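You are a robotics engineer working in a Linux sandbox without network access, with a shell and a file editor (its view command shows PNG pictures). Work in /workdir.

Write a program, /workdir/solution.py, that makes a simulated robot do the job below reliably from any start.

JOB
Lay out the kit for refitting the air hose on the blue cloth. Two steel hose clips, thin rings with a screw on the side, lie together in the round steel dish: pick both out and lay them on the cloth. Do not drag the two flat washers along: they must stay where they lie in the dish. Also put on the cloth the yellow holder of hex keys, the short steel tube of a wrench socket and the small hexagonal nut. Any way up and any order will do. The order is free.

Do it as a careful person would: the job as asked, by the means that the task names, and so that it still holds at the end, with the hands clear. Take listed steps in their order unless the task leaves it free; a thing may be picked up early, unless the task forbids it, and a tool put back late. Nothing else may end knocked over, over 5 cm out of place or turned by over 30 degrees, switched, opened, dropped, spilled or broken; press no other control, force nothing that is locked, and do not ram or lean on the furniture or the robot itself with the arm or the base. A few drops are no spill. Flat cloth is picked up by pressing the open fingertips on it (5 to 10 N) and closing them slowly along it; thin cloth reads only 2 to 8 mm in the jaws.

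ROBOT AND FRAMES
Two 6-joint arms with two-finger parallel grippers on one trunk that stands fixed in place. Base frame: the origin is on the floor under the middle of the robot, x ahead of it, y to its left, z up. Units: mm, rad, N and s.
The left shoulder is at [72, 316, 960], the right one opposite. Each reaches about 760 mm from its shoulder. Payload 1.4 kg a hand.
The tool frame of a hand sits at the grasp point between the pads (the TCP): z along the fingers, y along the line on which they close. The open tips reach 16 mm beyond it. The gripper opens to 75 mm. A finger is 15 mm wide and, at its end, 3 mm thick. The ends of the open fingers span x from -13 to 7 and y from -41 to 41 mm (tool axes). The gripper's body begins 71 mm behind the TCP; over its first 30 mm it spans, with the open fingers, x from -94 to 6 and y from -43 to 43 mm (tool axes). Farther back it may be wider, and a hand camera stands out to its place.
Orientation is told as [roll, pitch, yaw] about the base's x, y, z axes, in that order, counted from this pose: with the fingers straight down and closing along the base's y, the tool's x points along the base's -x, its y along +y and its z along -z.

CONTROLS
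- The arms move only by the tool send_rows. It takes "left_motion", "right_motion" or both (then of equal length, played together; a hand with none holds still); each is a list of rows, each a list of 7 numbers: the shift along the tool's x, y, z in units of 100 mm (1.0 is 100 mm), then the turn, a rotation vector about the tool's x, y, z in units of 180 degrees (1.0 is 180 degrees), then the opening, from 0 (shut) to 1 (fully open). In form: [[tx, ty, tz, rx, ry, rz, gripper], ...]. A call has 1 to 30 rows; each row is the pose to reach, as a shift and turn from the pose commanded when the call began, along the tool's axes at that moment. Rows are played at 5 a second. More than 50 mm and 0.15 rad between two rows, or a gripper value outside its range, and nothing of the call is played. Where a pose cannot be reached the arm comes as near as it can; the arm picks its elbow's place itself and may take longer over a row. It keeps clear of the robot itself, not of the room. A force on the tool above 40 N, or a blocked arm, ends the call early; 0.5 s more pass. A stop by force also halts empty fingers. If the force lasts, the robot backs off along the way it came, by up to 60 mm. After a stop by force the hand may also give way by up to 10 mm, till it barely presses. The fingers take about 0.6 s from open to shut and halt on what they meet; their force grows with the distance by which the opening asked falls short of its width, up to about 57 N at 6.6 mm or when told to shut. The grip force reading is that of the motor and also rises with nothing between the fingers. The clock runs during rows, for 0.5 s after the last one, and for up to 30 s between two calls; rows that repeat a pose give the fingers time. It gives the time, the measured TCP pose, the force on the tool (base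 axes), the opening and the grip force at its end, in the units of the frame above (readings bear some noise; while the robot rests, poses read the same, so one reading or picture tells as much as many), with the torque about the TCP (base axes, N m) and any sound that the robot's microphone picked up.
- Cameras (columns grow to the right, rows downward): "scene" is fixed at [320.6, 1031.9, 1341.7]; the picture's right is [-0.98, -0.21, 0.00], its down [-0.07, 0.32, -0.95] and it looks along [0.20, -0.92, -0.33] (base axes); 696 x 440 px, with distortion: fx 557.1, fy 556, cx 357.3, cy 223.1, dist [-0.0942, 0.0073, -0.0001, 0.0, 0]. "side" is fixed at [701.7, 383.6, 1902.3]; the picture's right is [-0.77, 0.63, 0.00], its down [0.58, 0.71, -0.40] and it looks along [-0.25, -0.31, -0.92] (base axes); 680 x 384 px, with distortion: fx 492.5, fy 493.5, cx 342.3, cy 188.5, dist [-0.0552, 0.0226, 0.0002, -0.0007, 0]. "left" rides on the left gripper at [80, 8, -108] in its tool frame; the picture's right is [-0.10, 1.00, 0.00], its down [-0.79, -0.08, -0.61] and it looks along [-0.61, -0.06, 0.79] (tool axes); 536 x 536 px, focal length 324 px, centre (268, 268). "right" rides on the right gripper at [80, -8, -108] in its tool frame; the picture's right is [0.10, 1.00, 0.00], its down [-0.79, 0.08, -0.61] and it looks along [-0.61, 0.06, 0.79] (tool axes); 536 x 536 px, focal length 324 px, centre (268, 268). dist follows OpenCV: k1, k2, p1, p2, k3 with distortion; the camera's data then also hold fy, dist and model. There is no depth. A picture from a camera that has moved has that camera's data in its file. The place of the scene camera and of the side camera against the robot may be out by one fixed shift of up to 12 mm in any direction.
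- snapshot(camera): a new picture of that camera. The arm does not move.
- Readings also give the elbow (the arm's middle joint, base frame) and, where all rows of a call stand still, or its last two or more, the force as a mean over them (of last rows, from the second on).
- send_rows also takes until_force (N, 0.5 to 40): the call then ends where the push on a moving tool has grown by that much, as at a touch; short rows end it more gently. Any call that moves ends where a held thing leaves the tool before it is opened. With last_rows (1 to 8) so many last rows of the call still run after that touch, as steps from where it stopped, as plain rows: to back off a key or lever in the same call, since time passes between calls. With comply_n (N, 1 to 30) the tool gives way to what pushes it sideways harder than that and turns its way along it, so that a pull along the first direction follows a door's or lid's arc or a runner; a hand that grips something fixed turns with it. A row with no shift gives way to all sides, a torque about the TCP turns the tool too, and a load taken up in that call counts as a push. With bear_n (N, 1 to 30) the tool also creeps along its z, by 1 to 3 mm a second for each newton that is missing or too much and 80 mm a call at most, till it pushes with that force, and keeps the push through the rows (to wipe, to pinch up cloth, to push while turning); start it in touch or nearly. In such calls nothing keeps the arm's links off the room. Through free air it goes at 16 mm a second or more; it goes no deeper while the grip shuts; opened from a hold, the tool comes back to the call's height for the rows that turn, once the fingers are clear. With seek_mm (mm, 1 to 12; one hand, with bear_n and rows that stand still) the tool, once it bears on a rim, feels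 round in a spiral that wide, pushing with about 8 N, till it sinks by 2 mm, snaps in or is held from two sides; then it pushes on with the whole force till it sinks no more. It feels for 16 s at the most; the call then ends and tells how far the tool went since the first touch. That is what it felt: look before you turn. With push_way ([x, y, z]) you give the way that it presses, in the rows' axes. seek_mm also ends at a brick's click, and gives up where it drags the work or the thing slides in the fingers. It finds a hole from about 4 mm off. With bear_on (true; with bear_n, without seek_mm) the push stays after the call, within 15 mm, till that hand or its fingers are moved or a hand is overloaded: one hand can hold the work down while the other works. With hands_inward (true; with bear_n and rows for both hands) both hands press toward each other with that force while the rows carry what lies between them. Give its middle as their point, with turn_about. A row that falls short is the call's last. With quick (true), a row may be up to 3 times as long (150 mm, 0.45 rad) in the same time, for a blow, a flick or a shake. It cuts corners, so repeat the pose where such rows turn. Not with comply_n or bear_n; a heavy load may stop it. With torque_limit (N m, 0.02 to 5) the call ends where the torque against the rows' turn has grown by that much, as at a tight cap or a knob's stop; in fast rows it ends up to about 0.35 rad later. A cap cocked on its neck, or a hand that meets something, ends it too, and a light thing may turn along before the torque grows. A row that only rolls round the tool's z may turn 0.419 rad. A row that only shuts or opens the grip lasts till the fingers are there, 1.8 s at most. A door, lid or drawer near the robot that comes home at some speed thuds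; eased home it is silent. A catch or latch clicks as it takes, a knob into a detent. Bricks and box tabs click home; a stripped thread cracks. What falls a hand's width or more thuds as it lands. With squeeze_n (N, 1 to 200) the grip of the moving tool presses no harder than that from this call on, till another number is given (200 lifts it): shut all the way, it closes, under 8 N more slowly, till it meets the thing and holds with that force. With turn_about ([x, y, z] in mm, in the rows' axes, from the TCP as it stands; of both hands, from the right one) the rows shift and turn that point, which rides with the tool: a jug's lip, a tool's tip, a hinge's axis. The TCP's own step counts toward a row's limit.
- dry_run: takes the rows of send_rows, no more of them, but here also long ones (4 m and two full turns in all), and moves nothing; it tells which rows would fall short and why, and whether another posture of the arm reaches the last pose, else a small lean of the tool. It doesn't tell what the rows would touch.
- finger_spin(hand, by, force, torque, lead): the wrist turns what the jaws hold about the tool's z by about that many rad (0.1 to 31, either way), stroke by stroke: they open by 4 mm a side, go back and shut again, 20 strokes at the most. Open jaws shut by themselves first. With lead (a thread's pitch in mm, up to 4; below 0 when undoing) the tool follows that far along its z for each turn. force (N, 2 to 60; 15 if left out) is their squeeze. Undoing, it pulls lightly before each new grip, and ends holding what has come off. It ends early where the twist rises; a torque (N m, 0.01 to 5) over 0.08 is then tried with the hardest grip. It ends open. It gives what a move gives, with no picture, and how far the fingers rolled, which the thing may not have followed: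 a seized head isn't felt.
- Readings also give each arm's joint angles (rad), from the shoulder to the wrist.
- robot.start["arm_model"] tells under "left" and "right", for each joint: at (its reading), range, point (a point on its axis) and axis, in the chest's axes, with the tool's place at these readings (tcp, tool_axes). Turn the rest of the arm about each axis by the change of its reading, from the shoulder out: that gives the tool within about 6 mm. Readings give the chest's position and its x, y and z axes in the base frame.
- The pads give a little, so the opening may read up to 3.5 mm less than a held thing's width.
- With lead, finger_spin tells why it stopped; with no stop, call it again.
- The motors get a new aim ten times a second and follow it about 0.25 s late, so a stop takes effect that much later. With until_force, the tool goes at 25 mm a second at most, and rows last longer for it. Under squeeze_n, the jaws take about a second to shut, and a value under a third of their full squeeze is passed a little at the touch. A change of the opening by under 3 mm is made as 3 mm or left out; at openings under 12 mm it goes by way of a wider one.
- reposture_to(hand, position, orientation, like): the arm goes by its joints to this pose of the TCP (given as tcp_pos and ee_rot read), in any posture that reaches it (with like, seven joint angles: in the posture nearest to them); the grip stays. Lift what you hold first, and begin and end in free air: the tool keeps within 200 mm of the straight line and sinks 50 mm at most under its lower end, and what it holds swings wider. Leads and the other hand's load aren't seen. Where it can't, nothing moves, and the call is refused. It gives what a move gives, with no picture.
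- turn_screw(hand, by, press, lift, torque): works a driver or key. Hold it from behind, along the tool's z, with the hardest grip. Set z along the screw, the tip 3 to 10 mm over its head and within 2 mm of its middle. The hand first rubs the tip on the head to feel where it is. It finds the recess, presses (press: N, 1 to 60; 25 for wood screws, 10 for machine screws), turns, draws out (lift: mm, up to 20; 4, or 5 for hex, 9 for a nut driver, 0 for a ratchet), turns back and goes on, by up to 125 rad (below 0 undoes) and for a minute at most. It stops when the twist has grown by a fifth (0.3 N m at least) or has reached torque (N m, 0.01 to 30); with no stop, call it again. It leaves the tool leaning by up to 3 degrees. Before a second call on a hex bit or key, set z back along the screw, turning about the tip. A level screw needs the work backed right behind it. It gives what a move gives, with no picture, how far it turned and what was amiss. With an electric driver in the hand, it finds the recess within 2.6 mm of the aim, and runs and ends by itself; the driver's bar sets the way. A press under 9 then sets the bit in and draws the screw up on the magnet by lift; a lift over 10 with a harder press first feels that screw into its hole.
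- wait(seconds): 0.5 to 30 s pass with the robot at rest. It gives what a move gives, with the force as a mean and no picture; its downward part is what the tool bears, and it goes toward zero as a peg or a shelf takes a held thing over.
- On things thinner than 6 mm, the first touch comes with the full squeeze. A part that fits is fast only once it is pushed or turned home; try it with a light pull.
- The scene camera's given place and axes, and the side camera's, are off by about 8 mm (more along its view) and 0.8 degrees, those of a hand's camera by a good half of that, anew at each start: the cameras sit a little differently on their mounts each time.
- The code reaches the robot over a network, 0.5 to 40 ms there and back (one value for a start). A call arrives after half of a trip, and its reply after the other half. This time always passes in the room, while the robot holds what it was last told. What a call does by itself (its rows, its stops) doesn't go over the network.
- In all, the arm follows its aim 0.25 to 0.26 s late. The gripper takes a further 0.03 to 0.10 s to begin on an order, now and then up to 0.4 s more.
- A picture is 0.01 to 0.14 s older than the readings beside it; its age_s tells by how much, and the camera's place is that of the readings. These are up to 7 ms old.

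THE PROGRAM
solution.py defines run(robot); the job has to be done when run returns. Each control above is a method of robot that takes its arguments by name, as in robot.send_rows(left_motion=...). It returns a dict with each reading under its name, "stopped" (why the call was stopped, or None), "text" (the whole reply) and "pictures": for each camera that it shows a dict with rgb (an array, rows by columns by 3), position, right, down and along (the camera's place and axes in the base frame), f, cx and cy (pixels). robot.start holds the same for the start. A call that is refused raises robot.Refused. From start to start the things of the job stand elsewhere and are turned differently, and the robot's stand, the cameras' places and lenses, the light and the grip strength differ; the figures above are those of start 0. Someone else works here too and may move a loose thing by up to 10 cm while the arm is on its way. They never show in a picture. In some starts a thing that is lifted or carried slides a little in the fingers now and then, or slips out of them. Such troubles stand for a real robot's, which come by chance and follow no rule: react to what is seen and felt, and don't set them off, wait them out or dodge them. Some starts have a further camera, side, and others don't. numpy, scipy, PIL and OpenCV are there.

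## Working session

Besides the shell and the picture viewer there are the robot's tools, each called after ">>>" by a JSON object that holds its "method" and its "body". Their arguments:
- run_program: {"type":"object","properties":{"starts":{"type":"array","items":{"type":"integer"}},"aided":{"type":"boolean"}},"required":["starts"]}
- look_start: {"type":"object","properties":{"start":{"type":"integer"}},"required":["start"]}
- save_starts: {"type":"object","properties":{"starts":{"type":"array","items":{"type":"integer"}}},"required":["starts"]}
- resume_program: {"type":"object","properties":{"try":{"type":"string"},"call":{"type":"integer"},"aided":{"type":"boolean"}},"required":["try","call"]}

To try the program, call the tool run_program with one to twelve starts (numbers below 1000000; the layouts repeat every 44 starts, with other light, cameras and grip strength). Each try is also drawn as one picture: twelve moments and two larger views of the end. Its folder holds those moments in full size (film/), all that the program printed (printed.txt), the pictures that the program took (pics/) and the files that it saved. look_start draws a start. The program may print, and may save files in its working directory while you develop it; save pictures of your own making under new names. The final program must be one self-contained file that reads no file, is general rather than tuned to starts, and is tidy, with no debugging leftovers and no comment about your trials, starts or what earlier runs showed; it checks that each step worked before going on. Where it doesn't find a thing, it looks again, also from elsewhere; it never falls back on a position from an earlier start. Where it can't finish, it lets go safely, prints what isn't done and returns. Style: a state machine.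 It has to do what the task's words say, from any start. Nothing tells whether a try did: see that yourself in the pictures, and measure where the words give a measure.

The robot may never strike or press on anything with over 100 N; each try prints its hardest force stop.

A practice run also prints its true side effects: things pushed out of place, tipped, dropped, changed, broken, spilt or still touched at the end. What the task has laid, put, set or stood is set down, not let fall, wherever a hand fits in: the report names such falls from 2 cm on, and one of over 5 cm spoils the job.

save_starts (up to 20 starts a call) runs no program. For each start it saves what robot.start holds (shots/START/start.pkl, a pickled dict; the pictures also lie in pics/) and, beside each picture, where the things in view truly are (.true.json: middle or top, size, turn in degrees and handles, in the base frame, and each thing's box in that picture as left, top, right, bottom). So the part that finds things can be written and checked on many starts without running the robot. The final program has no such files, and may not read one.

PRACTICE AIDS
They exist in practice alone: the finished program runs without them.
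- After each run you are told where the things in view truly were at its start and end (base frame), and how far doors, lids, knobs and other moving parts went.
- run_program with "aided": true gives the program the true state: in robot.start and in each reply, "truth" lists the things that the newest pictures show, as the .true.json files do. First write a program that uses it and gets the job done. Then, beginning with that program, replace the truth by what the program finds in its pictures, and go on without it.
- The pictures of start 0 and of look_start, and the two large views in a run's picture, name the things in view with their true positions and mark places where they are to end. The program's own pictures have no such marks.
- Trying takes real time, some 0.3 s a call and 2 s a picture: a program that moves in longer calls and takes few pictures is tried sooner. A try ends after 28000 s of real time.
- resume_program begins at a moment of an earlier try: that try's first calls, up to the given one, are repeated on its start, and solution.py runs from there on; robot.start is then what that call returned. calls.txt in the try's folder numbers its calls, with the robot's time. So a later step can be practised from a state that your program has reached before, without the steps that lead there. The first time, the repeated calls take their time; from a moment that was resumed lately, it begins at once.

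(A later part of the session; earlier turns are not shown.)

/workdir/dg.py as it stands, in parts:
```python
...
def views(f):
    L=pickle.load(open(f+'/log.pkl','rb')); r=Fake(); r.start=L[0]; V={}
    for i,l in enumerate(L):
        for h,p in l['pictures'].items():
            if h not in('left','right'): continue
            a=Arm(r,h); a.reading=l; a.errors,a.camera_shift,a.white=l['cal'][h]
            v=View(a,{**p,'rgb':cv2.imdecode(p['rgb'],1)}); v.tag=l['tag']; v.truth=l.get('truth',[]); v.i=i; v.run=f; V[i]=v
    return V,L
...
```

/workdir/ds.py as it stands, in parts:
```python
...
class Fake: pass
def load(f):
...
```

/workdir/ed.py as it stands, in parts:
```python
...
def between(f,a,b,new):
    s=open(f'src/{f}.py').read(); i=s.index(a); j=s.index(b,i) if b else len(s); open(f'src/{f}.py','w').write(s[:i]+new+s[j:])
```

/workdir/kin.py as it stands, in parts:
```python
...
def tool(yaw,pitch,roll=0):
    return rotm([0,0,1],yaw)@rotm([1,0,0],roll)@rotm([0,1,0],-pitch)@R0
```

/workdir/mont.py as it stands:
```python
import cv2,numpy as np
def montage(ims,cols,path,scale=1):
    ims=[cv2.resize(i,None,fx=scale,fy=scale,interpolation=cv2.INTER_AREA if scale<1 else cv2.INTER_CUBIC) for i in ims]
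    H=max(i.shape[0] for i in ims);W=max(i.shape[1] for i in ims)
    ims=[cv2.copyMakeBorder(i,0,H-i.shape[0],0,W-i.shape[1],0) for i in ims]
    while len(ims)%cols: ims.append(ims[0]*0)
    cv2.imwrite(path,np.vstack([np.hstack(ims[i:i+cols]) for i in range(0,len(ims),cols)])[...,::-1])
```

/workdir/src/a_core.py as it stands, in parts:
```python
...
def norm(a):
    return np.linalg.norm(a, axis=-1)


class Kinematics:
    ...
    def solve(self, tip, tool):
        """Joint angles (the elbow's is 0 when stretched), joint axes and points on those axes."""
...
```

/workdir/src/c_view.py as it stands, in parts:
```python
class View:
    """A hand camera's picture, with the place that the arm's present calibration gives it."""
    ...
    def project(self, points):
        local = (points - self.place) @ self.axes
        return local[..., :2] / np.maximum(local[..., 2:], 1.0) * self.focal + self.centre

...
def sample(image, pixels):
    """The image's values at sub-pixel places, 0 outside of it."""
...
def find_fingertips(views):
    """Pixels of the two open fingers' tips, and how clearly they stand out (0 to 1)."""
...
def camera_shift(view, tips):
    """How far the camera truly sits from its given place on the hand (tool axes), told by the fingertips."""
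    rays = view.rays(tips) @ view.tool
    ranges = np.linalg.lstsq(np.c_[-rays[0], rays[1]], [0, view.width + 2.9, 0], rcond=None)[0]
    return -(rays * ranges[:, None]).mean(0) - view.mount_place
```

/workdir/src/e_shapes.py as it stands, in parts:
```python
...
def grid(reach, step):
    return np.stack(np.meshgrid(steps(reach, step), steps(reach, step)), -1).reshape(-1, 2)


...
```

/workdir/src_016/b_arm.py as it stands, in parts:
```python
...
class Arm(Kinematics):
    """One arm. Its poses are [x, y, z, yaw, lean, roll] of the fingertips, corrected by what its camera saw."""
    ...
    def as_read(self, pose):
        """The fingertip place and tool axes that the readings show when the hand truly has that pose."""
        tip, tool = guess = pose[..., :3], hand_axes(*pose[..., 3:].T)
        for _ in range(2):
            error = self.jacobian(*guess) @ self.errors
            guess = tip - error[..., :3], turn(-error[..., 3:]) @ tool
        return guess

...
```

```bash
cd /workdir && cat src/x_log.py src/x_drop.py build.py dg.py tr.py t49.py ed.py dz.py; ls runs | tail -40; ls runs/017_start35
```

```text
import pickle, time, traceback
class Logged:
    def __init__(s, robot):
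        s.r = robot; s.start = robot.start; s.Refused = robot.Refused; s.log = []; s.tag = 'start'; s.last = {}; s.job = None; s.note('start', {}, robot.start)
    def note(s, name, kw, rep):
        d = {k: v for k, v in rep.items() if k not in ('text', 'pictures')}
        if name != 'snapshot': s.last = dict(d); s.last.pop('truth', None)
        d = {**s.last, **d}
        d['pictures'] = {c: {**p, 'rgb': cv2.imencode('.png', p['rgb'])[1]} for c, p in rep.get('pictures', {}).items()} if name != 'start' else {}
        d['call'] = name; d['kw'] = kw; d['tag'] = s.tag; d['text'] = rep.get('text', '')[:400]
        if s.job and s.job.target is not None: d['target'] = (type(s.job.target).__name__, s.job.target.foot, s.job.target.yaw, s.job.dish and s.job.dish.foot)
        if s.job: d['cal'] = {a.side: (a.errors.copy(), a.camera_shift.copy(), a.white.copy()) for a in s.job.arms}
        s.log.append(d)
    def __getattr__(s, name):
        f = getattr(s.r, name)
        def g(**kw):
            rep = f(**kw); s.note(name, kw, rep); return rep
        return g
_LOG = []; _R = [None]
np.set_printoptions(precision=1, suppress=True, linewidth=200)
def _say(*a): _LOG.append(f'[{len(_R[0].log)-1}] ' + ' '.join(str(x) for x in a))
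def _t(t): return 'None' if t is None else f'{type(t).__name__} s{t.score:.2f} {t.foot} y{np.degrees(t.yaw):.0f}' + ('' if t.upright else ' LYING')
def _p(p): return np.r_[p[:3], np.degrees(p[3:])]
def _wrap(cls, name, after):
    f = getattr(cls, name)
    def g(self, *a, **k):
        r = f(self, *a, **k); after(self, r, *a, **k); return r
    g.__name__ = name; setattr(cls, name, g)
def _state(name):
    f = getattr(Job, name)
    def g(self):
        _R[0].tag = name; _say('==', name, self.item.kind.__name__ if self.item else '', self.arm.side if self.arm else '', f't={_R[0].last.get("t")}')
        r = f(self)
        if name == 'prepare' and r.__name__ == 'approach': _say('   plan', round(self.plan.cost, 1), 'DRAG' if self.plan.drag else 'RELAY' * int(cloth_margin(self.cloth, self.plan.spot[None]) < 0), 'out', way_out(self.item.seen, self.walls(self.item)), 'grip', self.plan.grip.offset, np.degrees(self.plan.grip[1:]), 'spot', _p(self.plan.spot))
        if name == 'find_cloth': _say('   cloth', self.cloth, [(a.errors[:3], np.degrees(a.errors[3:]), a.camera_shift) for a in self.arms])
        if name in ('grip', 'lift', 'carry', 'set_down', 'drag'): _say('   width', self.arm.width, 'pose', _p(self.arm.pose), 'stopped', self.arm.reading.get("stopped"))
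        if name == 'check_cloth': _say('   cloth', self.cloth, [round(cloth_margin(self.cloth, i.seen.outline())) for i in self.items if i.seen])
        return r
    g.__name__ = name; setattr(Job, name, g)
for _n in STATES: _state(_n)
_last = [None]
def _found(cls):
    f = cls.__dict__['find'].__func__
    def g(c, *a, **k): _last[0] = f(c, *a, **k); return _last[0]
    cls.find = classmethod(g)
_found(Thing); _found(Holder)
_wrap(Job, 'track', lambda s, r, *a: _say('   track', r, _t(_last[0]), 'miss', (grip_pose(s.arm, s.target, s.plan.grip) - s.arm.pose)[:3] @ turn(UP * s.plan.grip.yaw)))
_wrap(Job, 'recognise', lambda s, r, *a, **k: _say('   recognise', r, _t(_last[0])))
def _leaning(c, views, feet, f=Clip.find_leaning):
    r = f(views, feet); _say('   leaning', f's{r.score:.2f}', r.place, 'tilt', round(np.degrees(np.arccos(r.rest.tilt[2, 2]))), 'y', round(np.degrees(r.yaw))); return r
Clip.find_leaning = classmethod(_leaning)
_wrap(Job, 'sightings', lambda s, r, *a, **k: _say('   sightings', '; '.join(_t(t) for t in r[:4])))
_wrap(Job, 'inspect_dish', lambda s, r, *a, **k: _say('   dish', bool(r), _t(s.dish)))
_wrap(Arm, 'ease_off', lambda s, r: _say('   eased', _p(s.pose)))
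_wrap(Arm, 'feel_down', lambda s, r, place, **k: _say('   feel', r, 'at', s.pose[:3] - place[:3]))
_wrap(Job, 'descend', lambda s, r: _say('   after touch miss', (s.grip_pose() - s.arm.pose)[:3] @ turn(UP * s.plan.grip.yaw)))
def _played(s, r, *a, **k):
    _R[0].log[-1].update(pose=s.pose, aim=s.aim, side=s.side)
    if not r: _say('   STOP', s.reading.get('stopped'))
_wrap(Arm, 'play', _played)
_wrap(Job, '__init__', lambda s, r, robot: setattr(robot, 'job', s))
_run = run
def run(robot):
    _R[0] = robot = Logged(robot); del _LOG[:]; t0 = time.process_time()
    try: _run(robot)
    except Exception: _say(traceback.format_exc()); print(traceback.format_exc()[-600:])
    finally:
        _say('cpu', time.process_time() - t0)
        pickle.dump(robot.log, open('log.pkl', 'wb')); open('trace.txt', 'w').write('\n'.join(_LOG) + '\n')

KIT = (Clip, Clip); MAX_PICKS = 8; MAX_SEARCHES = SEARCHES
_move = Arm.move; _drops = [0]
def _dropping(self, *path, **k):
    job = _R[0].job
    if _R[0].tag == 'carry' and len(path) > 5 and _drops[0] < DROPS:
        _drops[0] += 1
        rng = np.random.default_rng(int(abs(job.held_at[0]) * 1e4))
        r = np.array([norm((p - job.held_at + np.r_[job.target.place, 0, 0, 0])[:2] - job.dish.place[:2]) for p in path])
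        ok = [i for i in range(1, len(path) - 1) if 22 < r[i] < 85]
        if ok:
            n = rng.choice(ok); _say('   DROP at r', r[n])
            poses = [self.as_read(p) for p in path[:n + 1]]
            _move(self, *path[:n + 1], step=15, rest=0)
            self.opening = 15.0; _move(self, path[n + 1], rest=0); self.shift(UP * 25); self.opening = 0.0; self.shift(UP * 1); return False
    return _move(self, *path, **k)
Arm.move = _dropping
import sys,re
s=''.join(open(f'src/{f}.py').read() for f in ['a_core','b_arm','c_view','d_cloth','e_shapes','f_things','g_plan','h_job'])
if 'final' not in sys.argv:
    st=re.findall(r'    def (\w+)\(self\):',s[s.index('    # The states'):])
    s+='\nSTATES = %r\n'%[x for x in st if x!='holding']+open('src/x_log.py').read()
if 'drop' in sys.argv: s+='DROPS, SEARCHES = %s, %s\n'%tuple(sys.argv[2:4])+open('src/x_drop.py').read()
open('solution.py','w').write(s); compile(s,'solution.py','exec'); print(len(s.splitlines()),'lines')
from ds import *
def views(f):
    L=pickle.load(open(f+'/log.pkl','rb')); r=Fake(); r.start=L[0]; V={}
    for i,l in enumerate(L):
        for h,p in l['pictures'].items():
            if h not in('left','right'): continue
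            a=Arm(r,h); a.reading=l; a.errors,a.camera_shift,a.white=l['cal'][h]
            v=View(a,{**p,'rgb':cv2.imdecode(p['rgb'],1)}); v.tag=l['tag']; v.truth=l.get('truth',[]); v.i=i; v.run=f; V[i]=v
    return V,L
def lab(im,t):
    im=im.copy(); cv2.putText(im,str(t),(4,16),0,0.55,(255,255,0),2); return im
if __name__=='__main__':
    f=sys.argv[1] if '/' in sys.argv[1] else 'runs/'+sys.argv[1]
    V,L=views(f); ids=[int(x) for x in sys.argv[2:]]
    montage([lab(V[i].rgb[:400,60:500],i) for i in ids],4 if len(ids)>4 else len(ids),'mine/m.png',0.85 if len(ids)>3 else 1.2)
def crop(v,p,r=60,size=420):
    c=v.project(np.array(p,float)); M=np.array([[size/2/r,0,size/2-c[0]*size/2/r],[0,size/2/r,size/2-c[1]*size/2/r]])
    return lab(cv2.warpAffine(v.rgb,M,(size,size),flags=cv2.INTER_CUBIC),v.i)
def over(V,L,i,r=70,size=400):
    """snapshot with the target as estimated afterwards"""
    v=V[i]; k,foot,yaw,dish=L[i+1]['target']; im=crop(v,foot,r,size); c=v.project(foot); K=globals()[k]
    for KK,p,col in((K,foot+UP*K.rests[0].middle,(255,0,0)),(Dish,dish+UP*21,(0,255,0))):
        if hasattr(KK,'edges'):
            for q in (v.project(KK.edges(v.place-p)[:,:3]+p)-c)*size/2/r+size/2: cv2.circle(im,tuple(int(x) for x in q),1,col,-1)
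    return im
import sys,re,glob
def short(f):
    out=[];cur=''
    for l in open(f+'/trace.txt'):
        m=re.match(r'\[(\d+)\] +(.*)',l)
        if not m: out.append('!'+l.strip()[:150]); continue
        n,t=m.groups(); w=t.split()
        if w[0]=='==':
            s=w[1]
            if s=='prepare': out.append(f'\n  {w[2]}/{w[3][0]}[{n}]')
            elif s in('retreat','put_back','find_cloth','find_dish'): out.append(s.upper()+f'[{n}]')
            elif s=='descend': out.append('d')
            elif s=='finish': out.append(f'\n  fin[{n}] {w[-1]}')
        elif w[0] in('recognise','track') and w[1]=='False': out.append(f'{w[0][:3]}-{w[2][:2]}{w[3][2:]}[{n}]')
        elif w[0]=='STOP': out.append('STOP:'+t[t.find(':')+1:][:28]+f'[{n}]')
        elif w[0]=='leaning': out.append(f'LEAN{w[1][2:]}t{w[-3]}[{n}]')
        elif w[0]=='DROP': out.append('DROP')
        elif w[0]=='plan': out.append('p'+w[1]+(w[2] if w[2].isupper() else ''))
        elif w[0]=='feel': out.append('f'+('' if w[1]=='True' else 'FAIL')+'%.0f'%float(t[t.rfind('[')+1:-1].split()[2]))
        elif w[0]=='width' and cur=='grip': out.append('w'+w[1])
        elif w[0]=='cloth' and cur in('check_cloth','find_cloth') and w[1]!='None': x=t[t.find('[')+1:].split(); out.append('c(%.0f,%.0f)'%(float(x[0]),float(x[1])))
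        elif w[0] in('Traceback',): out.append(t[:100])
        if w[0]=='==': cur=w[1]
    return ' '.join(out)
for a in sys.argv[1:]:
    for f in sorted(glob.glob("runs/"+a)): print(f[5:],short(f) if glob.glob(f+"/trace.txt") else "no trace")
from dg import *
out=[]; ims=[]
for f in sorted(sum([glob.glob('runs/'+a+'/log.pkl') for a in sys.argv[1:]],[])):
    L=pickle.load(open(f,'rb'))[:39]; r=Fake(); r.start=L[0]; o=[]
    for h in('left','right'):
        a=Arm(r,h); vs=[]
        for l in L:
            if h in l['pictures'] and l['tag']=='find_cloth': a.reading=l; vs.append(View(a,{**l['pictures'][h],'rgb':cv2.imdecode(l['pictures'][h]['rgb'],1)}))
        vs=vs[:6]; t,s=find_fingertips(vs); o.append(f'{s:.2f}')
        if s<0.42:
            g=np.percentile([v.rgb for v in vs],70,axis=0).astype(np.uint8)
            for q in t: cv2.circle(g,tuple(int(x) for x in q),6,(255,0,0),1)
            ims.append(lab(g[240:400,120:420],f[5:-8]+h+str(camera_shift(vs[0],t))))
    out.append(f[14:-8]+':'+'/'.join(o))
print(' '.join(out)); montage(ims,4,'mine/m.png',1.2)
def sub(f,a,b,n=1):
    s=open(f'src/{f}.py').read(); assert s.count(a)>=1,(f,a); open(f'src/{f}.py','w').write(s.replace(a,b) if n==0 else s.replace(a,b,n))
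def between(f,a,b,new):
    s=open(f'src/{f}.py').read(); i=s.index(a); j=s.index(b,i) if b else len(s); open(f'src/{f}.py','w').write(s[:i]+new+s[j:])
from dg import *
L=pickle.load(open('runs/'+sys.argv[1]+'/log.pkl','rb'))
for i in range(int(sys.argv[2]),int(sys.argv[3])+1):
    l=L[i]
    if 'pose' in l: print(i,l['tag'][:8],'pose',l['pose'][:3],np.degrees(l['pose'][3:]),'aim-pose',(l['aim']-l['pose'])[:3],np.degrees((l['aim']-l['pose'])[3:]),'F',np.array(l[l['side']+'_contact_force']),'w',l[l['side']+'_grip_width'],l['stopped'] or '')
    else: print(i,l['call'])
012_start2
012_start24
012_start25
012_start4
013_start11
013_start12
013_start17
013_start24
013_start25
013_start26
013_start39
013_start7
014_start11
014_start13
014_start14
014_start16
014_start19
014_start21
014_start29
014_start30
014_start32
014_start37
015_start15
015_start16
015_start29
015_start32
015_start6
015_start9
016_start18
016_start20
016_start23
016_start27
016_start28
016_start31
017_start34
017_start35
017_start36
017_start38
017_start40
017_start41
calls.txt
film
film.png
log.pkl
pics
printed.txt
solution.py
trace.txt
```

```bash
cd /workdir && cat > t50.py <<'E'
from dg import *
f=sys.argv[1]; h=sys.argv[2]
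L=pickle.load(open('runs/'+f+'/log.pkl','rb'))[:39]; r=Fake(); r.start=L[0]
a=Arm(r,h); vs=[]
for l in L:
    if h in l['pictures'] and l['tag']=='find_cloth': a.reading=l; vs.append(View(a,{**l['pictures'][h],'rgb':cv2.imdecode(l['pictures'][h]['rgb'],1)}))
vs=vs[:6]; t,s=find_fingertips(vs); print(t,s)
g=np.percentile([v.rgb for v in vs],70,axis=0).astype(np.uint8)
v=vs[0]
for side in(-1,1):
    outline = np.array([[-12, 0, 0], [0, 0, 0], [0, 2.9, 0], [1, 6, -20]]) + [0, v.width / 2, 0]
    o=v.project(v.tip + (outline * [1, side, 1]) @ v.tool.T); print(o)
    cv2.polylines(g,[np.round(o).astype(np.int32)],False,(0,255,0),1)
for q in t: cv2.circle(g,tuple(int(x) for x in q),6,(255,0,0),1)
montage([g,vs[0].rgb,vs[3].rgb],3,'mine/m.png',1.0)
E
cat ds.py; python3 t50.py 017_start35 right
```

```text
import pickle,glob,sys,os
for f in ['a_core','b_arm','c_view','d_cloth','e_shapes','f_things','g_plan','h_job']:
    if os.path.exists(f'src/{f}.py'): exec(open(f'src/{f}.py').read())
from mont import montage
np.set_printoptions(precision=1,suppress=True,linewidth=200)
class Fake: pass
def load(f):
    L=pickle.load(open(f+'/log.pkl','rb')); r=Fake(); r.start=L[0]
    A={h:Arm(r,h) for h in('left','right')}; V=[]; T=[]
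    for i,l in enumerate(L):
        for h,p in l['pictures'].items():
            if h not in A: continue
            A[h].reading=l; v=View(A[h],{**p,'rgb':cv2.imdecode(p['rgb'],1)}); v.tag=l['tag']; v.truth=l.get('truth',[]); v.i=i; v.run=f; V.append(v)
        if l['tag']=='until4':
            h='left' if 'left_motion' in l['kw'] else 'right'; A[h].reading=l; T.append((h,A[h].read_pose()))
    return A,V,T,L
RUNS=sorted(glob.glob('runs/00[67]_*'))
def prep(f):
    A,V,T,L=load(f)
    for h in A:
        vs=[v for v in V if v.arm.side==h and v.tag=='survey']
        t,s=find_fingertips(vs); A[h].camera_shift=camera_shift(vs[0],t); A[h].white=white_point(vs)
    for v in V: v.locate()
    return A,V,T,L
def cal(f):
    A,V,T,L=prep(f); c=calibrate(list(A.values()),[v for v in V if v.tag in('survey','cloth')])
    for v in V: v.locate()
    return A,V,L,c
def draw(im,v,edges,tilt,place,yaw,col=(255,0,0),S=1,o=(0,0)):
    axes=turn(UP*yaw)@tilt; s=edges((v.place-place)@axes)
    for p in v.project(place+s[:,:3]@axes.T): cv2.circle(im,tuple(np.round(((p-o+0.5)*S-0.5)*16).astype(int)),24,col,-1,cv2.LINE_AA,4)
def crop(v,place,R,S):
    p=np.round(v.project(place)).astype(int); o=p-R
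    im=cv2.copyMakeBorder(v.rgb,300,300,300,300,0)[o[1]+300:o[1]+300+2*R,o[0]+300:o[0]+300+2*R]
    return cv2.resize(im,None,fx=S,fy=S,interpolation=cv2.INTER_CUBIC),o
[[157.9 210.4]
 [353.5 233.1]] 0.2818638
[[186.7 245.2]
 [185.2 222.4]
 [178.5 221.9]
 [158.9 244.9]]
[[346.7 258.2]
 [353.3 236.8]
 [359.6 237.3]
 [379.  262.7]]
```

View /workdir/mine/m.png

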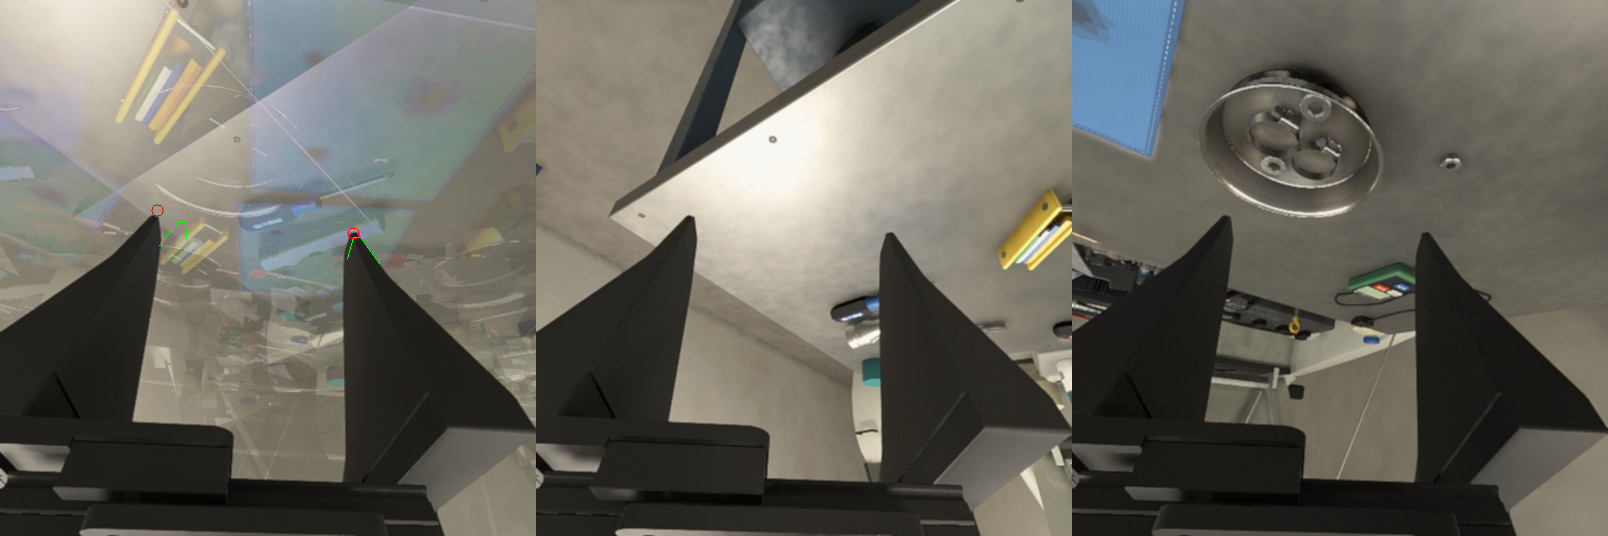

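```bash
cd /workdir && python3 - <<'E'
from ed import *
between('c_view','def find_fingertips','def camera_shift','''def find_fingertips(views):
    """Pixels of the two open fingers' tips, and how clearly they stand out (0 to 1)."""
    view = views[0]
    grey = np.percentile([v.rgb.mean(2) for v in views], 70, axis=0).astype(np.float32)
    grey = np.log(cv2.GaussianBlur(grey, (0, 0), 0.7) + 10)
    tips, scores = [], []
    for side in (-1, 1):
        outline = np.array([[-12, 0, 0], [0, 0, 0], [0, 2.9, 0], [1, 6, -20]]) + [0, view.width / 2, 0]
        outline = view.project(view.tip + (outline * [1, side, 1]) @ view.tool.T)
        spots, normals = [], []
        for a, b, count in zip(outline, outline[1:], (10, 6, 12)):
            spots += list(np.linspace(a, b, count))
            normals += [1.2 * np.array([b[1] - a[1], a[0] - b[0]]) / norm(b - a) * side] * count
        shift = np.zeros(2)
        for reach, step in ((60, 0.7), (2, 0.2)):
            shifts = shift + grid(reach, step)
            pixels = spots + shifts[:, None]
            score = np.tanh((sample(grey, pixels + normals) - sample(grey, pixels - normals)) / 0.8).mean(1)
            shift = shifts[score.argmax()]
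        tips.append(outline[1:3].mean(0) + shift)
        scores.append(score.max())
    return np.array(tips), min(scores)


''')
E
cat > t49.py <<'E'
from dg import *
out=[]; ims=[]; S=[]
for f in sorted(sum([glob.glob('runs/'+a+'/log.pkl') for a in sys.argv[1:]],[])):
    L=pickle.load(open(f,'rb'))[:39]; r=Fake(); r.start=L[0]; o=[]
    for h in('left','right'):
        a=Arm(r,h); vs=[]
        for l in L:
            if h in l['pictures'] and l['tag']=='find_cloth': a.reading=l; vs.append(View(a,{**l['pictures'][h],'rgb':cv2.imdecode(l['pictures'][h]['rgb'],1)}))
        vs=vs[:6]; t,s=find_fingertips(vs); sh=camera_shift(vs[0],t); old=L[-1]['cal'][h][1]
        S.append([s,*(sh@vs[0].mount_axes),norm(sh-old)])
        if norm(sh-old)>1: print(f,h,s,sh,old)
S=np.array(S); print(len(S)); print('mean',S.mean(0).round(2).tolist(),'sd',S.std(0),'min',S.min(0).round(2).tolist(),'max',S.max(0).round(2).tolist())
E
python3 t49.py '01[2-7]_*'
```

```text
runs/017_start35/log.pkl right 0.6588804 [-10.1   7.   13.6] [0. 0. 0.]
80
mean [0.67, 0.5, -0.53, 1.67, 0.35] sd [0.1 3.  3.3 5.4 2. ] min [0.49, -6.8, -9.54, -12.39, 0.02] max [0.8, 6.16, 8.14, 17.29, 18.31]
```

```bash
cd /workdir && python3 tr.py '017_*' | cut -c1-900; grep -n "track\|==" runs/017_start36/trace.txt | tail -40 | cut -c1-150
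```

```text
017_start34 FIND_CLOTH[4] c(602,98) FIND_DISH[38] 
  Clip/l[44] p4.1 d f-0 w3.1 DROP PUT_BACK[72] c(602,98) LEAN.71t0[83] LEAN.65t0[83] 
  Clip/l[83] p6.3 d f-0 w2.8 DROP PUT_BACK[108] c(602,98) LEAN.61t31[119] LEAN.49t0[119] 
  Clip/l[119] LEAN.50t33[125] LEAN.46t0[125] p9.5 d fFAIL-1 w0.0 c(602,98) LEAN.64t24[150] LEAN.66t0[150] 
  Clip/l[150] LEAN.59t24[156] LEAN.56t0[156] p10.6 d fFAIL-1 w3.1 DROP PUT_BACK[176] c(602,99) rec-Cl.20[183] LEAN.55t18[189] LEAN.55t0[189] 
  Clip/l[189] LEAN.50t0[195] LEAN.54t23[195] p10.7 d fFAIL-2 w2.1 DROP PUT_BACK[217] c(602,97) rec-Cl.02[224] LEAN.43t0[230] LEAN.41t34[230] 
  Clip/l[230] LEAN.74t18[236] LEAN.70t0[236] p7.4 d f1 w4.4 f3 c(602,98) 
  Clip/l[269] p4.5 d f-1 w2.8 f1 c(605,100) 
  fin[310] t=416.2
017_start35 FIND_CLOTH[4] c(599,-213) FIND_DISH[38] 
  Clip/r[45] p8.6 d f-6 d f1 w3.4 DROP PUT_BACK[88] c(596,-213) rec-Cl.02[95] LEAN.28t40[101] LEAN.51t0[109] LEAN.33t65[109] 
  Clip/r[109] LEAN.52t0[115] LEAN.33t67[115] p7.9 d fFAIL-1 w0.0 c(596,-216) LEAN.51t0[141] LEAN.32t66[141] 
  Clip/r[141] LEAN.54t0[147] LEAN.32t0[147] p9.8 d f1 w0.0 c(595,-214) LEAN.57t0[176] LEAN.32t0[176] 
  Clip/r[180] p0.6 d f-10 d f-7 d f0 w3.2 f-11 c(596,-214) 
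  Clip/r[275] p4.6 d f2 w0.0 c(596,-213) LEAN.48t0[306] 
  Clip/r[306] p6.0 d f3 d f-0 w0.0 c(596,-213) LEAN.47t0[355] 
  Clip/r[355] p7.5 d f4 d f-1 w0.0 c(596,-214) LEAN.50t0[402] 
  Clip/r[402] p8.4 d f5 d f-1 w0.0 c(597,-213) LEAN.49t0[449] 
  Clip/r[449] p9.3 d f4 d f-0 w0.0 c(596,-213) LEAN.50t0[496] 
  Clip/r[496] rec-Cl.21[498] Traceback (most recent call last): !File "solution.py", line 1498, in run !try: _run(robot) !~~~~^^^^^^^ !File "solution.py", line 1429, in run !state = state() !File "solution.py", line 1467, in g !if name == 'prepare' and self.plan: _say('   plan', round(self.plan.cost, 1), 'DRAG' if self.plan.drag else 'RELAY' * int(cloth_margin(self.cloth, sel !~~~~~~~^^^^^^^^^^^^^^^^^^^^^^^^^^^^^^^^^^^^^^^ !File "solution.py", line 914, in way_out !return thing.nudge * ways[gap(thing.outline() + 5 * ways[:, None], walls).argmax()] !^^^^^^^^^^^ !AttributeError: 'NoneType' object has no attribute 'nudge' !
017_start36 FIND_CLOTH[4] c(596,-205) FIND_DISH[38] 
  Clip/r[45] p8.7 d f4 d f-3 d f1 w0.8 DROP PUT_BACK[100] c(596,-207) rec-Cl.01[107] LEAN.28t77[113] LEAN.59t0[121] LEAN.30t38[121] 
  Clip/r[123] p0.6 d f-7 d f-0 w3.4 f-1 c(598,-207) 
  Clip/r[191] p5.6 d f-1 w0.8 DROP PUT_BACK[216] c(562,-219) rec-Cl.01[223] LEAN.26t35[229] 
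  Clip/r[233] p1.8 RETREAT[247] 
  Clip/r[251] p1.7 RETREAT[265] 
  Clip/r[269] p1.7 RETREAT[283] 
  Clip/r[287] p1.8 RETREAT[301] 
  Clip/r[305] p1.8 RETREAT[319] 
  Clip/r[323] p1.7 RETREAT[337] 
  Clip/r[341] p1.8 RETREAT[355] 
  fin[359] t=372.5
017_start38 FIND_CLOTH[4] c(594,-255) FIND_DISH[38] 
  Clip/r[45] p5.3 d f-1 w2.9 DROP PUT_BACK[72] c(562,-266) rec-Cl.16[79] LEAN.48t0[85] 
  Clip/r[85] p6.6 d f1 w0.8 f1 c(596,-257) 
  Clip/r[126] p4.5 d f-0 w3.4 DROP PUT_BACK[153] c(596,-256) LEAN.47t0[164] 
  Clip/r[164] p3.2 d f-1 w2.4 DROP PUT_BACK[191] rec-Cl.06[196] c(543,-270) LEAN.51t0[204] 
  Clip/r[204] p2.5 d f-1 w3.4 f-1 c(594,-256) 
  Clip/r[250] p1.0 RETREAT[264] 
  Clip/r[268] p1.0 RETREAT[282] 
  Clip/r[286] p1.0 RETREAT[300] 
  Clip/r[304] p1.0 RETREAT[318] 
  Clip/r[322] p1.0 RETREAT[336] 
  fin[340] t=368.6
017_start40 FIND_CLOTH[4] c(603,-300) FIND_DISH[33] 
  Clip/r[39] p4.6 d f-1 w2.8 DROP PUT_BACK[66] c(606,-300) LEAN.63t0[77] LEAN.55t0[77] 
  Clip/r[77] p4.7 d f-1 w3.1 DROP PUT_BACK[104] c(606,-301) LEAN.62t0[115] LEAN.44t0[115] 
  Clip/r[115] rec-Cl.48[117] Traceback (most recent call last): !File "solution.py", line 1498, in run !try: _run(robot) !~~~~^^^^^^^ !File "solution.py", line 1429, in run !state = state() !File "solution.py", line 1467, in g !if name == 'prepare' and self.plan: _say('   plan', round(self.plan.cost, 1), 'DRAG' if self.plan.drag else 'RELAY' * int(cloth_margin(self.cloth, sel !~~~~~~~^^^^^^^^^^^^^^^^^^^^^^^^^^^^^^^^^^^^^^^ !File "solution.py", line 914, in way_out !return thing.nudge * ways[gap(thing.outline() + 5 * ways[:, None], walls).argmax()] !^^^^^^^^^^^ !AttributeError: 'NoneType' object has no attribute 'nudge' !
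017_start41 FIND_CLOTH[4] c(600,-203) FIND_DISH[38] 
  Clip/r[45] p9.8 d f-1 w0.6 DROP PUT_BACK[73] c(600,-204) rec-Cl.01[80] LEAN.27t60[86] LEAN.53t0[98] LEAN.43t89[98] 
  Clip/r[98] LEAN.53t0[104] LEAN.36t89[104] p12.2 d fFAIL-2 w8.1 DROP PUT_BACK[124] c(600,-203) rec-Cl.02[131] LEAN.37t71[137] LEAN.34t12[137] 
  Clip/r[137] LEAN.53t0[143] LEAN.47t90[143] p13.6 d fFAIL-3 w3.4 DROP PUT_BACK[165] c(599,-203) rec-Cl.04[172] LEAN.30t44[178] LEAN.65t18[186] LEAN.38t0[186] 
  Clip/r[186] LEAN.61t19[192] LEAN.38t0[192] p9.7 RETREAT[204] LEAN.65t17[212] LEAN.45t0[212] 
  Clip/r[212] LEAN.67t16[218] LEAN.49t0[218] p10.5 d f10 RETREAT[232] LEAN.70t15[240] LEAN.42t0[240] 
  Clip/r[240] LEAN.70t17[246] LEAN.46t0[246] p9.3 d f-2 w4.0 DROP PUT_BACK[271] c(600,-204) rec-Cl.05[278] LEAN.47t0[284] LEAN.31t51[284] LEAN.51t0[296] LEAN.49t0[296] 
  Clip/r[296] rec-Cl.48[298] Traceback (most recent call last): !File "solution.py", line 1498, in run !try: _run(robot) !~~~~^^^^^^^ !File "solution.py", line 1429, in run !state = state() !File "solution.py", line 1467, in g !if name == 'prepare' and self.plan: _say('   plan', round(self.plan.cost, 1), 'DRAG' if self.plan.drag else 'RELAY' * int(cloth_margin(self.cloth, sel !~~~~~~~^^^^^^^^^^^^^^^^^^^^^^^^^^^^^^^^^^^^^^^ !File "solution.py", line 914, in way_out !return thing.nudge * ways[gap(thing.outline() + 5 * ways[:, None], walls).argmax()] !^^^^^^^^^^^ !AttributeError: 'NoneType' object has no attribute 'nudge' !
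240:[321] == choose Clip right t=338.0
241:[321] == search Clip right t=338.0
243:[323] == choose Clip right t=340.1
244:[323] == prepare Clip right t=340.1
247:[325] == approach Clip right t=341.9
248:[327]    track True Clip s0.56 [495.1 -93.6 888.8] y0 miss [   8.1    3.6 -100.5]
249:[327] == hover Clip right t=344.4
250:[329]    track True Clip s0.57 [494.4 -90.1 885.9] y0 miss [ -7.4   9.8 -74.6]
251:[329] == hover Clip right t=346.1
252:[331]    track True Clip s0.55 [494.2 -90.2 885.9] y0 miss [-11.    6.7 -72.1]
253:[331] == hover Clip right t=347.1
254:[333]    track True Clip s0.54 [494.3 -90.3 885.9] y0 miss [-10.9   6.6 -72. ]
255:[333] == hover Clip right t=348.1
256:[335]    track True Clip s0.55 [494.1 -90.3 885.9] y0 miss [-11.1   6.6 -71.9]
257:[335] == hover Clip right t=349.1
258:[337]    track True Clip s0.54 [494.2 -90.2 885.9] y0 miss [-10.9   6.5 -71.8]
259:[337] == hover Clip right t=350.0
260:[337] == retreat Clip right t=350.0
261:[339] == choose Clip right t=354.1
262:[339] == search Clip right t=354.1
264:[341] == choose Clip right t=356.3
265:[341] == prepare Clip right t=356.3
268:[343] == approach Clip right t=358.0
269:[345]    track True Clip s0.56 [495.5 -92.7 887.5] y0 miss [   9.1    3.2 -101.7]
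270:[345] == hover Clip right t=360.5
271:[347]    track True Clip s0.64 [493.8 -90.9 886.5] y0 miss [-10.5   8.8 -73.8]
272:[347] == hover Clip right t=362.3
273:[349]    track True Clip s0.52 [494.  -90.9 886.5] y0 miss [-10.4   6.1 -69.5]
274:[349] == hover Clip right t=363.3
275:[351]    track True Clip s0.55 [494.6 -90.3 885.6] y0 miss [ -9.6   5.8 -70.3]
276:[351] == hover Clip right t=364.2
277:[353]    track True Clip s0.54 [494.3 -91.  886.5] y0 miss [-11.5   5.6 -69.6]
278:[353] == hover Clip right t=365.2
279:[355]    track True Clip s0.56 [494.1 -90.9 886.5] y0 miss [-11.4   6.  -69.7]
280:[355] == hover Clip right t=366.2
281:[355] == retreat Clip right t=366.2
282:[357] == choose Clip right t=370.3
283:[357] == search Clip right t=370.3
285:[359] == choose Clip right t=372.5
286:[359] == finish Clip right t=372.5
```

```bash
cd /workdir && python3 dz.py 017_start36 324 338; sed -n 243,247p runs/017_start36/trace.txt; python3 dz.py 017_start38 250 264; grep -n "^\[25[0-9]\]" runs/017_start38/trace.txt
```

```text
324 prepare pose [488.2 -91.  989.2] [25.9 24.5  0.2] aim-pose [ -7.6  -4.5 -23. ] [-0.  -4.5 -0.2] F [-6.4 -3.9 -4.3] w 75.0 
325 snapshot
326 approach pose [474.4 -98.3 991.7] [59.5 28.6 -2.3] aim-pose [ -9.1  -6.3 -14.8] [ 0.5 -2.6  2.3] F [4.3 2.6 1.2] w 16.6 
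327 snapshot
328 hover pose [486.9 -84.6 962.9] [59.6 29.9 -2.9] aim-pose [-11.5  -5.  -26.6] [ 0.4 -3.9  2.9] F [-0.5 -0.6  2.1] w 16.6 
329 snapshot
330 hover pose [485.8 -80.  960.5] [59.7 30.  -2.9] aim-pose [-11.1  -6.  -27.1] [ 0.3 -4.   2.9] F [ 0.1 -1.4  1.8] w 16.6 
331 snapshot
332 hover pose [485.7 -80.  960.4] [59.7 30.  -2.9] aim-pose [-11.2  -6.1 -27. ] [ 0.3 -4.   2.9] F [ 0.3 -0.3  1.3] w 16.6 
333 snapshot
334 hover pose [485.7 -79.9 960.3] [59.7 30.  -2.8] aim-pose [-11.1  -6.3 -26.9] [ 0.3 -4.   2.8] F [ 0.8 -0.9  0.8] w 16.6 
335 snapshot
336 hover pose [485.6 -79.9 960.2] [59.7 30.  -2.8] aim-pose [-11.2  -6.3 -26.8] [ 0.3 -4.   2.8] F [ 0.7 -0.1  0.9] w 16.6 
337 snapshot
338 retreat pose [ 492.8  -76.7 1018.4] [59.1 33.5 -5.3] aim-pose [ -7.2  -3.2 -22.2] [ 0.6 -3.6  2.4] F [-3.3 -1.4 -3.5] w 16.6 
[323] == choose Clip right t=340.1
[323] == prepare Clip right t=340.1
[325]    recognise True Clip s0.40 [497.1 -87.8 880. ] y330
[325]    plan 1.7  out [-1.3 -2.2  0. ] grip [-17.8   7.4   0. ] [60. 26.  0.] spot [ 501.7 -223.6  882.     9.8   26.     0. ]
[325] == approach Clip right t=341.9
250 snapshot
251 prepare pose [ 478.6 -233.1  981.1] [ 9.4 19.1  0.3] aim-pose [ 10.    6.5 -13. ] [ 0.3  0.9 -0.3] F [ 5.1 -0.1  2.2] w 75.0 
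252 snapshot
253 approach pose [ 499.9 -196.5 1000.8] [-49.8  20.1   2. ] aim-pose [  3.3   3.4 -19.6] [-0.2 -0.1 -2. ] F [-6.9 -2.8 -4.1] w 17.1 
254 snapshot
255 hover pose [ 506.1 -210.3  939.7] [-50.   19.3  -0.4] aim-pose [  9.7   1.9 -13. ] [-0.   0.7  0.4] F [3.9 1.4 0.7] w 17.1 
256 snapshot
257 hover pose [ 506.3 -210.5  943.6] [-49.9  19.4  -0.2] aim-pose [  9.8   2.2 -11.8] [-0.1  0.6  0.2] F [-2.  -0.9 -2.8] w 17.1 
258 snapshot
259 hover pose [ 508.3 -213.3  941.9] [-49.9  19.6  -0.1] aim-pose [  9.2   2.3 -14.1] [-0.1  0.4  0.1] F [3.9 2.5 1.3] w 17.1 
260 snapshot
261 hover pose [ 508.2 -213.2  941.9] [-49.9  19.6  -0.1] aim-pose [  8.9   2.6 -13.1] [-0.1  0.4  0.1] F [5.8 1.5 1.8] w 17.1 
262 snapshot
263 hover pose [ 508.5 -213.3  941.8] [-50.   19.6  -0.1] aim-pose [  9.1   2.3 -14. ] [-0.   0.4  0.1] F [3.8 2.6 1.3] w 17.1 
264 snapshot
174:[250]    recognise True Clip s0.60 [ 506.5 -223.5  882. ] y190
175:[250] == choose Clip right t=287.4
176:[250] == prepare Clip right t=287.4
177:[252]    recognise True Clip s0.59 [ 506.4 -223.1  882. ] y190
178:[252]    plan 1.0  out [-2.5 -0.4  0. ] grip [12.2 11.8  0. ] [310.  20.   0.] spot [ 544.7 -260.8  882.     4.6   20.     0. ]
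179:[252] == approach Clip right t=288.9
180:[254]    track True Clip s0.75 [ 506.8 -224.   879.2] y0 miss [  19.3    4.5 -119.1]
181:[254] == hover Clip right t=291.9
182:[256]    track True Clip s0.69 [ 507.1 -223.9  884.3] y0 miss [  4.8   8.9 -52.9]
183:[256] == hover Clip right t=293.9
184:[258]    track True Clip s0.72 [ 508.5 -226.6  880.2] y0 miss [  7.6   8.3 -60.9]
185:[258] == hover Clip right t=294.8
```

```bash
cd /workdir && cat > t51.py <<'E'
from dg import *
H=[];C=[]
for f in sorted(sum([glob.glob('runs/'+a+'/log.pkl') for a in sys.argv[1:]],[])):
    L=pickle.load(open(f,'rb')); M=[l for l in L if 'pose' in l]; o=[]
    for a,b,c in zip(M,M[1:],M[2:]):
        if b['tag']=='hover': H.append(np.r_[(b['aim']-b['pose'])[:3],np.degrees(b['aim']-b['pose'])[3:]])
        if a['tag']=='lift' and b['tag']=='carry' and c['tag']=='set_down':
            C.append([(a['aim']-a['pose'])[2],(b['aim']-b['pose'])[2],a['pose'][2],b['pose'][2]]); o.append('%.0f>%.0f'%tuple(C[-1][:2]))
    print(f[5:-8],' '.join(o))
H=np.array(H);C=np.array(C)
print(np.percentile(H,[0,5,50,95,100],axis=0)); print(np.percentile(norm(H[:,:2]),[50,80,90,95,100]))
print(np.percentile(np.c_[C,C[:,1]-C[:,0]],[0,5,50,95,100],axis=0))
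E
python3 t51.py '01[3-7]_*'
```

```text
013_start11 1>-5 6>-3 9>-2 6>-7
013_start12 11>16 -1>-2 11>-4 8>-1 7>-3
013_start17 8>17 -1>8 8>-2 9>-2 5>-2
013_start24 4>5 -3>6 -5>-4 8>-3 2>-0 2>-5
013_start25 16>7 13>-2 5>3 9>-3 8>-3 9>-2 9>-5
013_start26 7>7 7>-3 7>-3 6>-2 5>-4
013_start39 20>16 5>-1 9>-1 9>-2 8>-0 8>-6
013_start7 16>7 6>-3 -1>1 9>-4 12>-2 3>-3
014_start11 24>10 5>-3 9>-6 9>-3 5>-5
014_start13 6>18 -5>6 1>-3 7>-3 6>-5
014_start14 7>19 10>-3 2>-1 8>-4 15>-3 7>-3
014_start16 13>22 4>8 4>7 7>-3 4>-3
014_start19 17>9 6>-3 11>-5 9>-3 5>-5
014_start21 10>17 1>8 6>-3 8>-2 6>-3
014_start30 10>6 7>-2 12>-3 9>-2 6>-2
014_start37 13>7 10>-1 2>11 9>1 12>-1
015_start15 15>5 -4>9 3>-4 7>-2 10>-2
015_start16 12>20 -2>10 -4>-4 8>-2 4>-3
015_start29 22>29 13>20 8>-3 9>-3
015_start32 10>17 -5>7 -4>-3 9>-3 4>-5
015_start6 8>3 12>6 10>-4 8>-3 8>-3 5>-5
015_start9 11>4 -4>7 10>-6 9>-1 8>-3
016_start18 10>-3
016_start20 
016_start23 21>17
016_start27 
016_start28 
016_start31 
017_start34 15>13 17>9
017_start35 9>-2
017_start36 9>-4
017_start38 -3>8 -20>-12
017_start40 
017_start41 
[[-22.8  -7.  -27.8  -0.5  -4.1  -1.4]
 [-11.   -6.3 -26.9  -0.3  -3.9  -1.1]
 [  0.7   0.3  -4.3   0.1  -0.4  -0. ]
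 [  4.6  12.9  18.6   0.4   0.6   2.6]
 [  9.9  14.2  21.5   1.3   1.7   2.9]]
[ 3.3 11.7 12.7 13.4 23. ]
[[-20.  -11.8 889.5 903.2 -17.6]
 [ -3.9  -5.4 895.5 905.9 -15. ]
 [  7.8  -2.2 908.2 922.7  -9.1]
 [ 16.4  17.3 933.8 939.5  11. ]
 [ 23.5  28.6 948.4 943.6  12.6]]
```

```bash
cd /workdir && cat > t52.py <<'E'
from dg import *
L=pickle.load(open('runs/'+sys.argv[1]+'/log.pkl','rb'))
for i in range(int(sys.argv[2]),int(sys.argv[3])+1):
    l=L[i]
    if 'pose' in l and (len(list(l['kw'].values())[0])>2): 
        a=Arm(type('R',(),{'start':L[0]}),l['side']); a.errors=l['cal'][l['side']][0]
        print(i,l['tag'][:6],l['side'][0],l['pose'][:3],np.degrees(l['pose'][3:]),'d',(l['aim']-l['pose'])[:3],np.degrees((l['aim']-l['pose'])[3:]),'b%.0f'%np.degrees(a.solve(*a.as_read(l['aim']))[0][2]),l['text'][:60].replace('\n',' ') if not l['text'].startswith('t:') else '')
E
python3 t52.py 017_start36 170 245; python3 - <<'E'
import pickle
L=pickle.load(open('/workdir/runs/017_start36/log.pkl','rb')); print(L[217]['text'])
E
```

```text
185 let_go r [ 535.7 -181.7  887.7] [-0.7 20.2  0.3] d [ 0.  -0.5 -0.6] [-0.   0.  -0.1] b53 
186 let_go r [ 536.6 -182.   926.7] [-0.7 20.7  0.4] d [-0.8  0.3 -3. ] [ 0.1 -0.5 -0.1] b45 
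187 let_go r [ 515.6 -184.5  973.6] [-0.6 19.4  0.1] d [-0.5  2.7  6.5] [-0.   0.8  0.2] b38 
188 check_ r [ 528.4 -217.9 1003.8] [ 9.7 25.1 -0.2] d [ 1.  -0.8  4.4] [0.1 0.9 0.2] b40 
190 search r [ 523.7 -170.7  970.1] [15.6 21.8 -0.3] d [-1.8  2.7 -2.6] [0.4 0.2 0.3] b42 
192 prepar r [513.6 -22.7 971.2] [31.2 33.4  0.1] d [-1.2  0.1  6.9] [ 0.3  0.6 -0.1] b45 
194 approa r [513.4 -13.2 996.2] [10.4 35.2  0.5] d [-0.5  0.8 -4. ] [-0.4 -0.2 -0.5] b34 
196 hover r [541.3  -5.4 949.3] [10.1 34.9 -0.1] d [ 3.6 -0.2 -3.6] [-0.1  0.1  0.1] b32 
210 grip r [548.1  -7.2 902.6] [10.1 34.7 -0.1] d [-0.1 -1.   3.6] [-0.2  0.3  0.1] b43 
211 grip r [548.3  -7.2 902.6] [10.1 34.8 -0.1] d [-0.3 -1.   3.6] [-0.2  0.2  0.1] b43 
212 lift r [550.5  -7.5 938.9] [10.  35.2  0.1] d [ 1.2 -1.6 -4.7] [ 0.1 -0.4 -0.2] b33 
213 carry r [567.1 -59.6 947. ] [11.1 33.6 -0.4] d [ 2.2 -0.3  7.1] [-0.2  1.3  0.4] b34 
217 let_go r [572.6 -69.2 985.4] [11.  35.4 -0.1] d [ 1.  -1.2 -6.2] [ 0.  -0.5 -0. ] b25 
218 let_go r [ 573.1  -68.7 1021.1] [11.1 37.4  0.5] d [-0.4 -0.5  0.3] [-0.  -2.  -0.5] b0 
219 let_go r [ 532.5  -80.3 1031.3] [11.5 31.4 -1.1] d [0. 0. 0.] [0. 0. 0.] b3 
220 check_ r [ 538.  -214.3 1029.5] [ 9.2 29.6  0.8] d [ -6.2  -4.6 -21.2] [ 0.5 -3.6 -0.8] b39 
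222 search r [552.4 -98.3 990.4] [21.7 34.3  0.5] d [ -7.5  -1.8 -28.7] [ 0.7 -4.3 -0.5] b42 
224 search r [541.2 -63.2 982.7] [-23.5  42.5   3.6] d [ -8.7  -5.8 -28. ] [ 0.  -2.5 -3.6] b42 
226 search r [ 565.6 -124.5  983.4] [67.6 43.  -3.3] d [ -7.6  -6.3 -28.6] [ 0.6 -3.   3.3] b43 
228 search r [553.7 -95.3 990.1] [22.3 34.4  0.3] d [ -8.9  -4.8 -28.3] [ 0.1 -4.4 -0.3] b42 
230 search r [ 489.7 -122.4 1049.6] [22.3 31.6  0.4] d [ -6.7  -3.2 -15.1] [ 0.1 -3.6 -0.4] b44 
232 search r [485.5 -95.5 989.1] [25.2 24.5  0.2] d [ -7.7  -4.6 -22.9] [ 0.3 -4.5 -0.2] b46 
236 approa r [473.2 -98.2 991.4] [59.4 28.7 -1.9] d [ -8.3  -6.1 -14.5] [ 0.6 -2.7  1.9] b56 
238 hover r [486.2 -83.6 961.4] [59.6 29.9 -2.3] d [-10.5  -5.4 -26.4] [ 0.4 -3.9  2.3] b61 
t: 240.6
left_tcp_pos: [274.3, 476.1, 1060.5]
left_ee_rot: [-0.016, -0.311, 0.709]
left_contact_force: [-0.9, -0.6, -0.8]
left_mean force: [-0.04, -0.36, -0.09]
left_wrist_torque: [0.03, 0.01, 0.01]
left_grip_width: 75.0
left_gripper_force: 0.1
left_joint angles: [-0.698, -0.051, 0.0, 1.543, 1.339, 1.559, 0.01]
left_elbow: [65.0, 304.1, 1224.1]
right_tcp_pos: [571.4, -59.5, 1010.7]
right_ee_rot: [
```

```bash
cd /workdir && python3 t52.py 017_start38 186 200; python3 - <<'E'
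import pickle,glob,numpy as np
L=pickle.load(open('/workdir/runs/017_start36/log.pkl','rb'))
for i in (217,218,219,220): print(i,L[i]['stopped'],L[i]['t'],L[i]['right_tcp_pos'],L[i]['right_joint angles'],[k for k in L[i] if k not in L[216]], np.round(L[i]['kw']['right_motion'][-1],3))
for f in sorted(glob.glob('runs/01[2-7]*/log.pkl')):
    L=pickle.load(open(f,'rb'))
    for i,l in enumerate(L):
        if 'pose' in l and (l['stopped'] or np.abs(l['aim']-l['pose']).max()<1e-6): print(f[5:-8],i,l['tag'],l['stopped'])
E
tail -n +216 runs/017_start36/calls.txt | head -8 | cut -c1-300
```

```text
186 grip r [536.6 -68.5 899. ] [20.2 25.8  0.3] d [ 1.2 -0.9  1.5] [-0.2  0.2 -0.3] b46 
187 lift r [539.2 -68.5 931.8] [20.1 26.4  0.4] d [ 1.1 -1.4 -3.3] [ 0.1 -0.6 -0.1] b36 
188 carry r [535.1 -79.3 939.7] [20.  24.8  0.1] d [ 2.1 -1.2  6.5] [0.2 1.1 0.2] b35 
192 let_go r [537.6 -92.1 975.3] [20.1 26.4  0.2] d [ 0.2 -0.4 -4. ] [ 0.1 -0.5  0. ] b28 
193 let_go r [ 542.1  -89.9 1016.2] [20.1 29.5  0.4] d [-4.5 -2.2 -4.9] [ 0.  -3.1 -0.2] b0 
194 let_go r [539.5 -91.1 995.9] [20.1 26.3  0.2] d [0. 0. 0.] [0. 0. 0.] b6 
195 check_ r [ 520.8 -265.6 1023.7] [ 4.4 25.8  0.1] d [  8.3   4.3 -15.5] [ 0.3  0.2 -0.1] b44 
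197 search r [ 557.5 -225.5  985.9] [ 8.8 28.5  0.2] d [ 10.8   6.6 -21.1] [ 0.2 -0.5 -0.2] b42 
199 search r [495.8 -42.2 993.3] [-18.4  37.9   1.2] d [  9.1   4.  -20.5] [-0.5  0.1 -1.2] b39 
217 None 240.6 [571.4, -59.5, 1010.7] [0.456, 0.812, 0.0, 0.66, 0.998, 1.679, 0.197] ['left_mean force', 'right_mean force'] [-0.    -0.     0.     0.     0.     0.     0.227]
218 None 242.4 [571.1, -59.4, 1046.9] [0.457, 0.916, 0.0, 0.319, 1.197, 1.679, 0.197] ['right hand out of reach, approached as far as the arm can'] [-0.256  0.032 -0.338  0.    -0.003 -0.     0.227]
219 None 243.5 [532.5, -69.8, 1055.7] [0.471, 0.885, 0.0, 0.283, 1.377, 1.682, 0.206] [] [-0.027  0.035 -0.598 -0.     0.     0.     0.227]
220 None 245.2 [540.7, -206.9, 1053.5] [0.175, 0.555, 0.0, 0.874, 1.126, 1.52, 0.002] [] [ 3.650e-01 -1.386e+00  1.000e-03  4.000e-03  2.600e-02  9.000e-03
  1.000e+00]
012_start11 156 lift stopped in row 6 (left hand): the held thing left the tool; the commanded pose is now the measured one
012_start25 257 carry stopped in row 22 (left hand): the held thing left the tool; the commanded pose is now the measured one
014_start16 156 lift stopped in row 6 (right hand): the held thing left the tool; the commanded pose is now the measured one
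015_start29 75 lift stopped in row 8 (right hand): the held thing left the tool; the commanded pose is now the measured one
015_start29 177 carry stopped in row 8 (right hand): the held thing left the tool; the commanded pose is now the measured one
016_start20 122 retreat None
016_start23 182 let_go None
017_start34 111 let_go None
017_start34 179 let_go None
017_start36 219 let_go None
017_start38 194 let_go None
017_start40 69 let_go None
017_start40 107 let_go None
017_start41 127 let_go None
017_start41 206 retreat None
216 239.1 s send_rows
217 240.6 s send_rows
218 242.4 s send_rows
219 243.5 s send_rows
220 245.2 s send_rows
221 245.2 s snapshot
222 247.1 s send_rows
223 247.1 s snapshot
```

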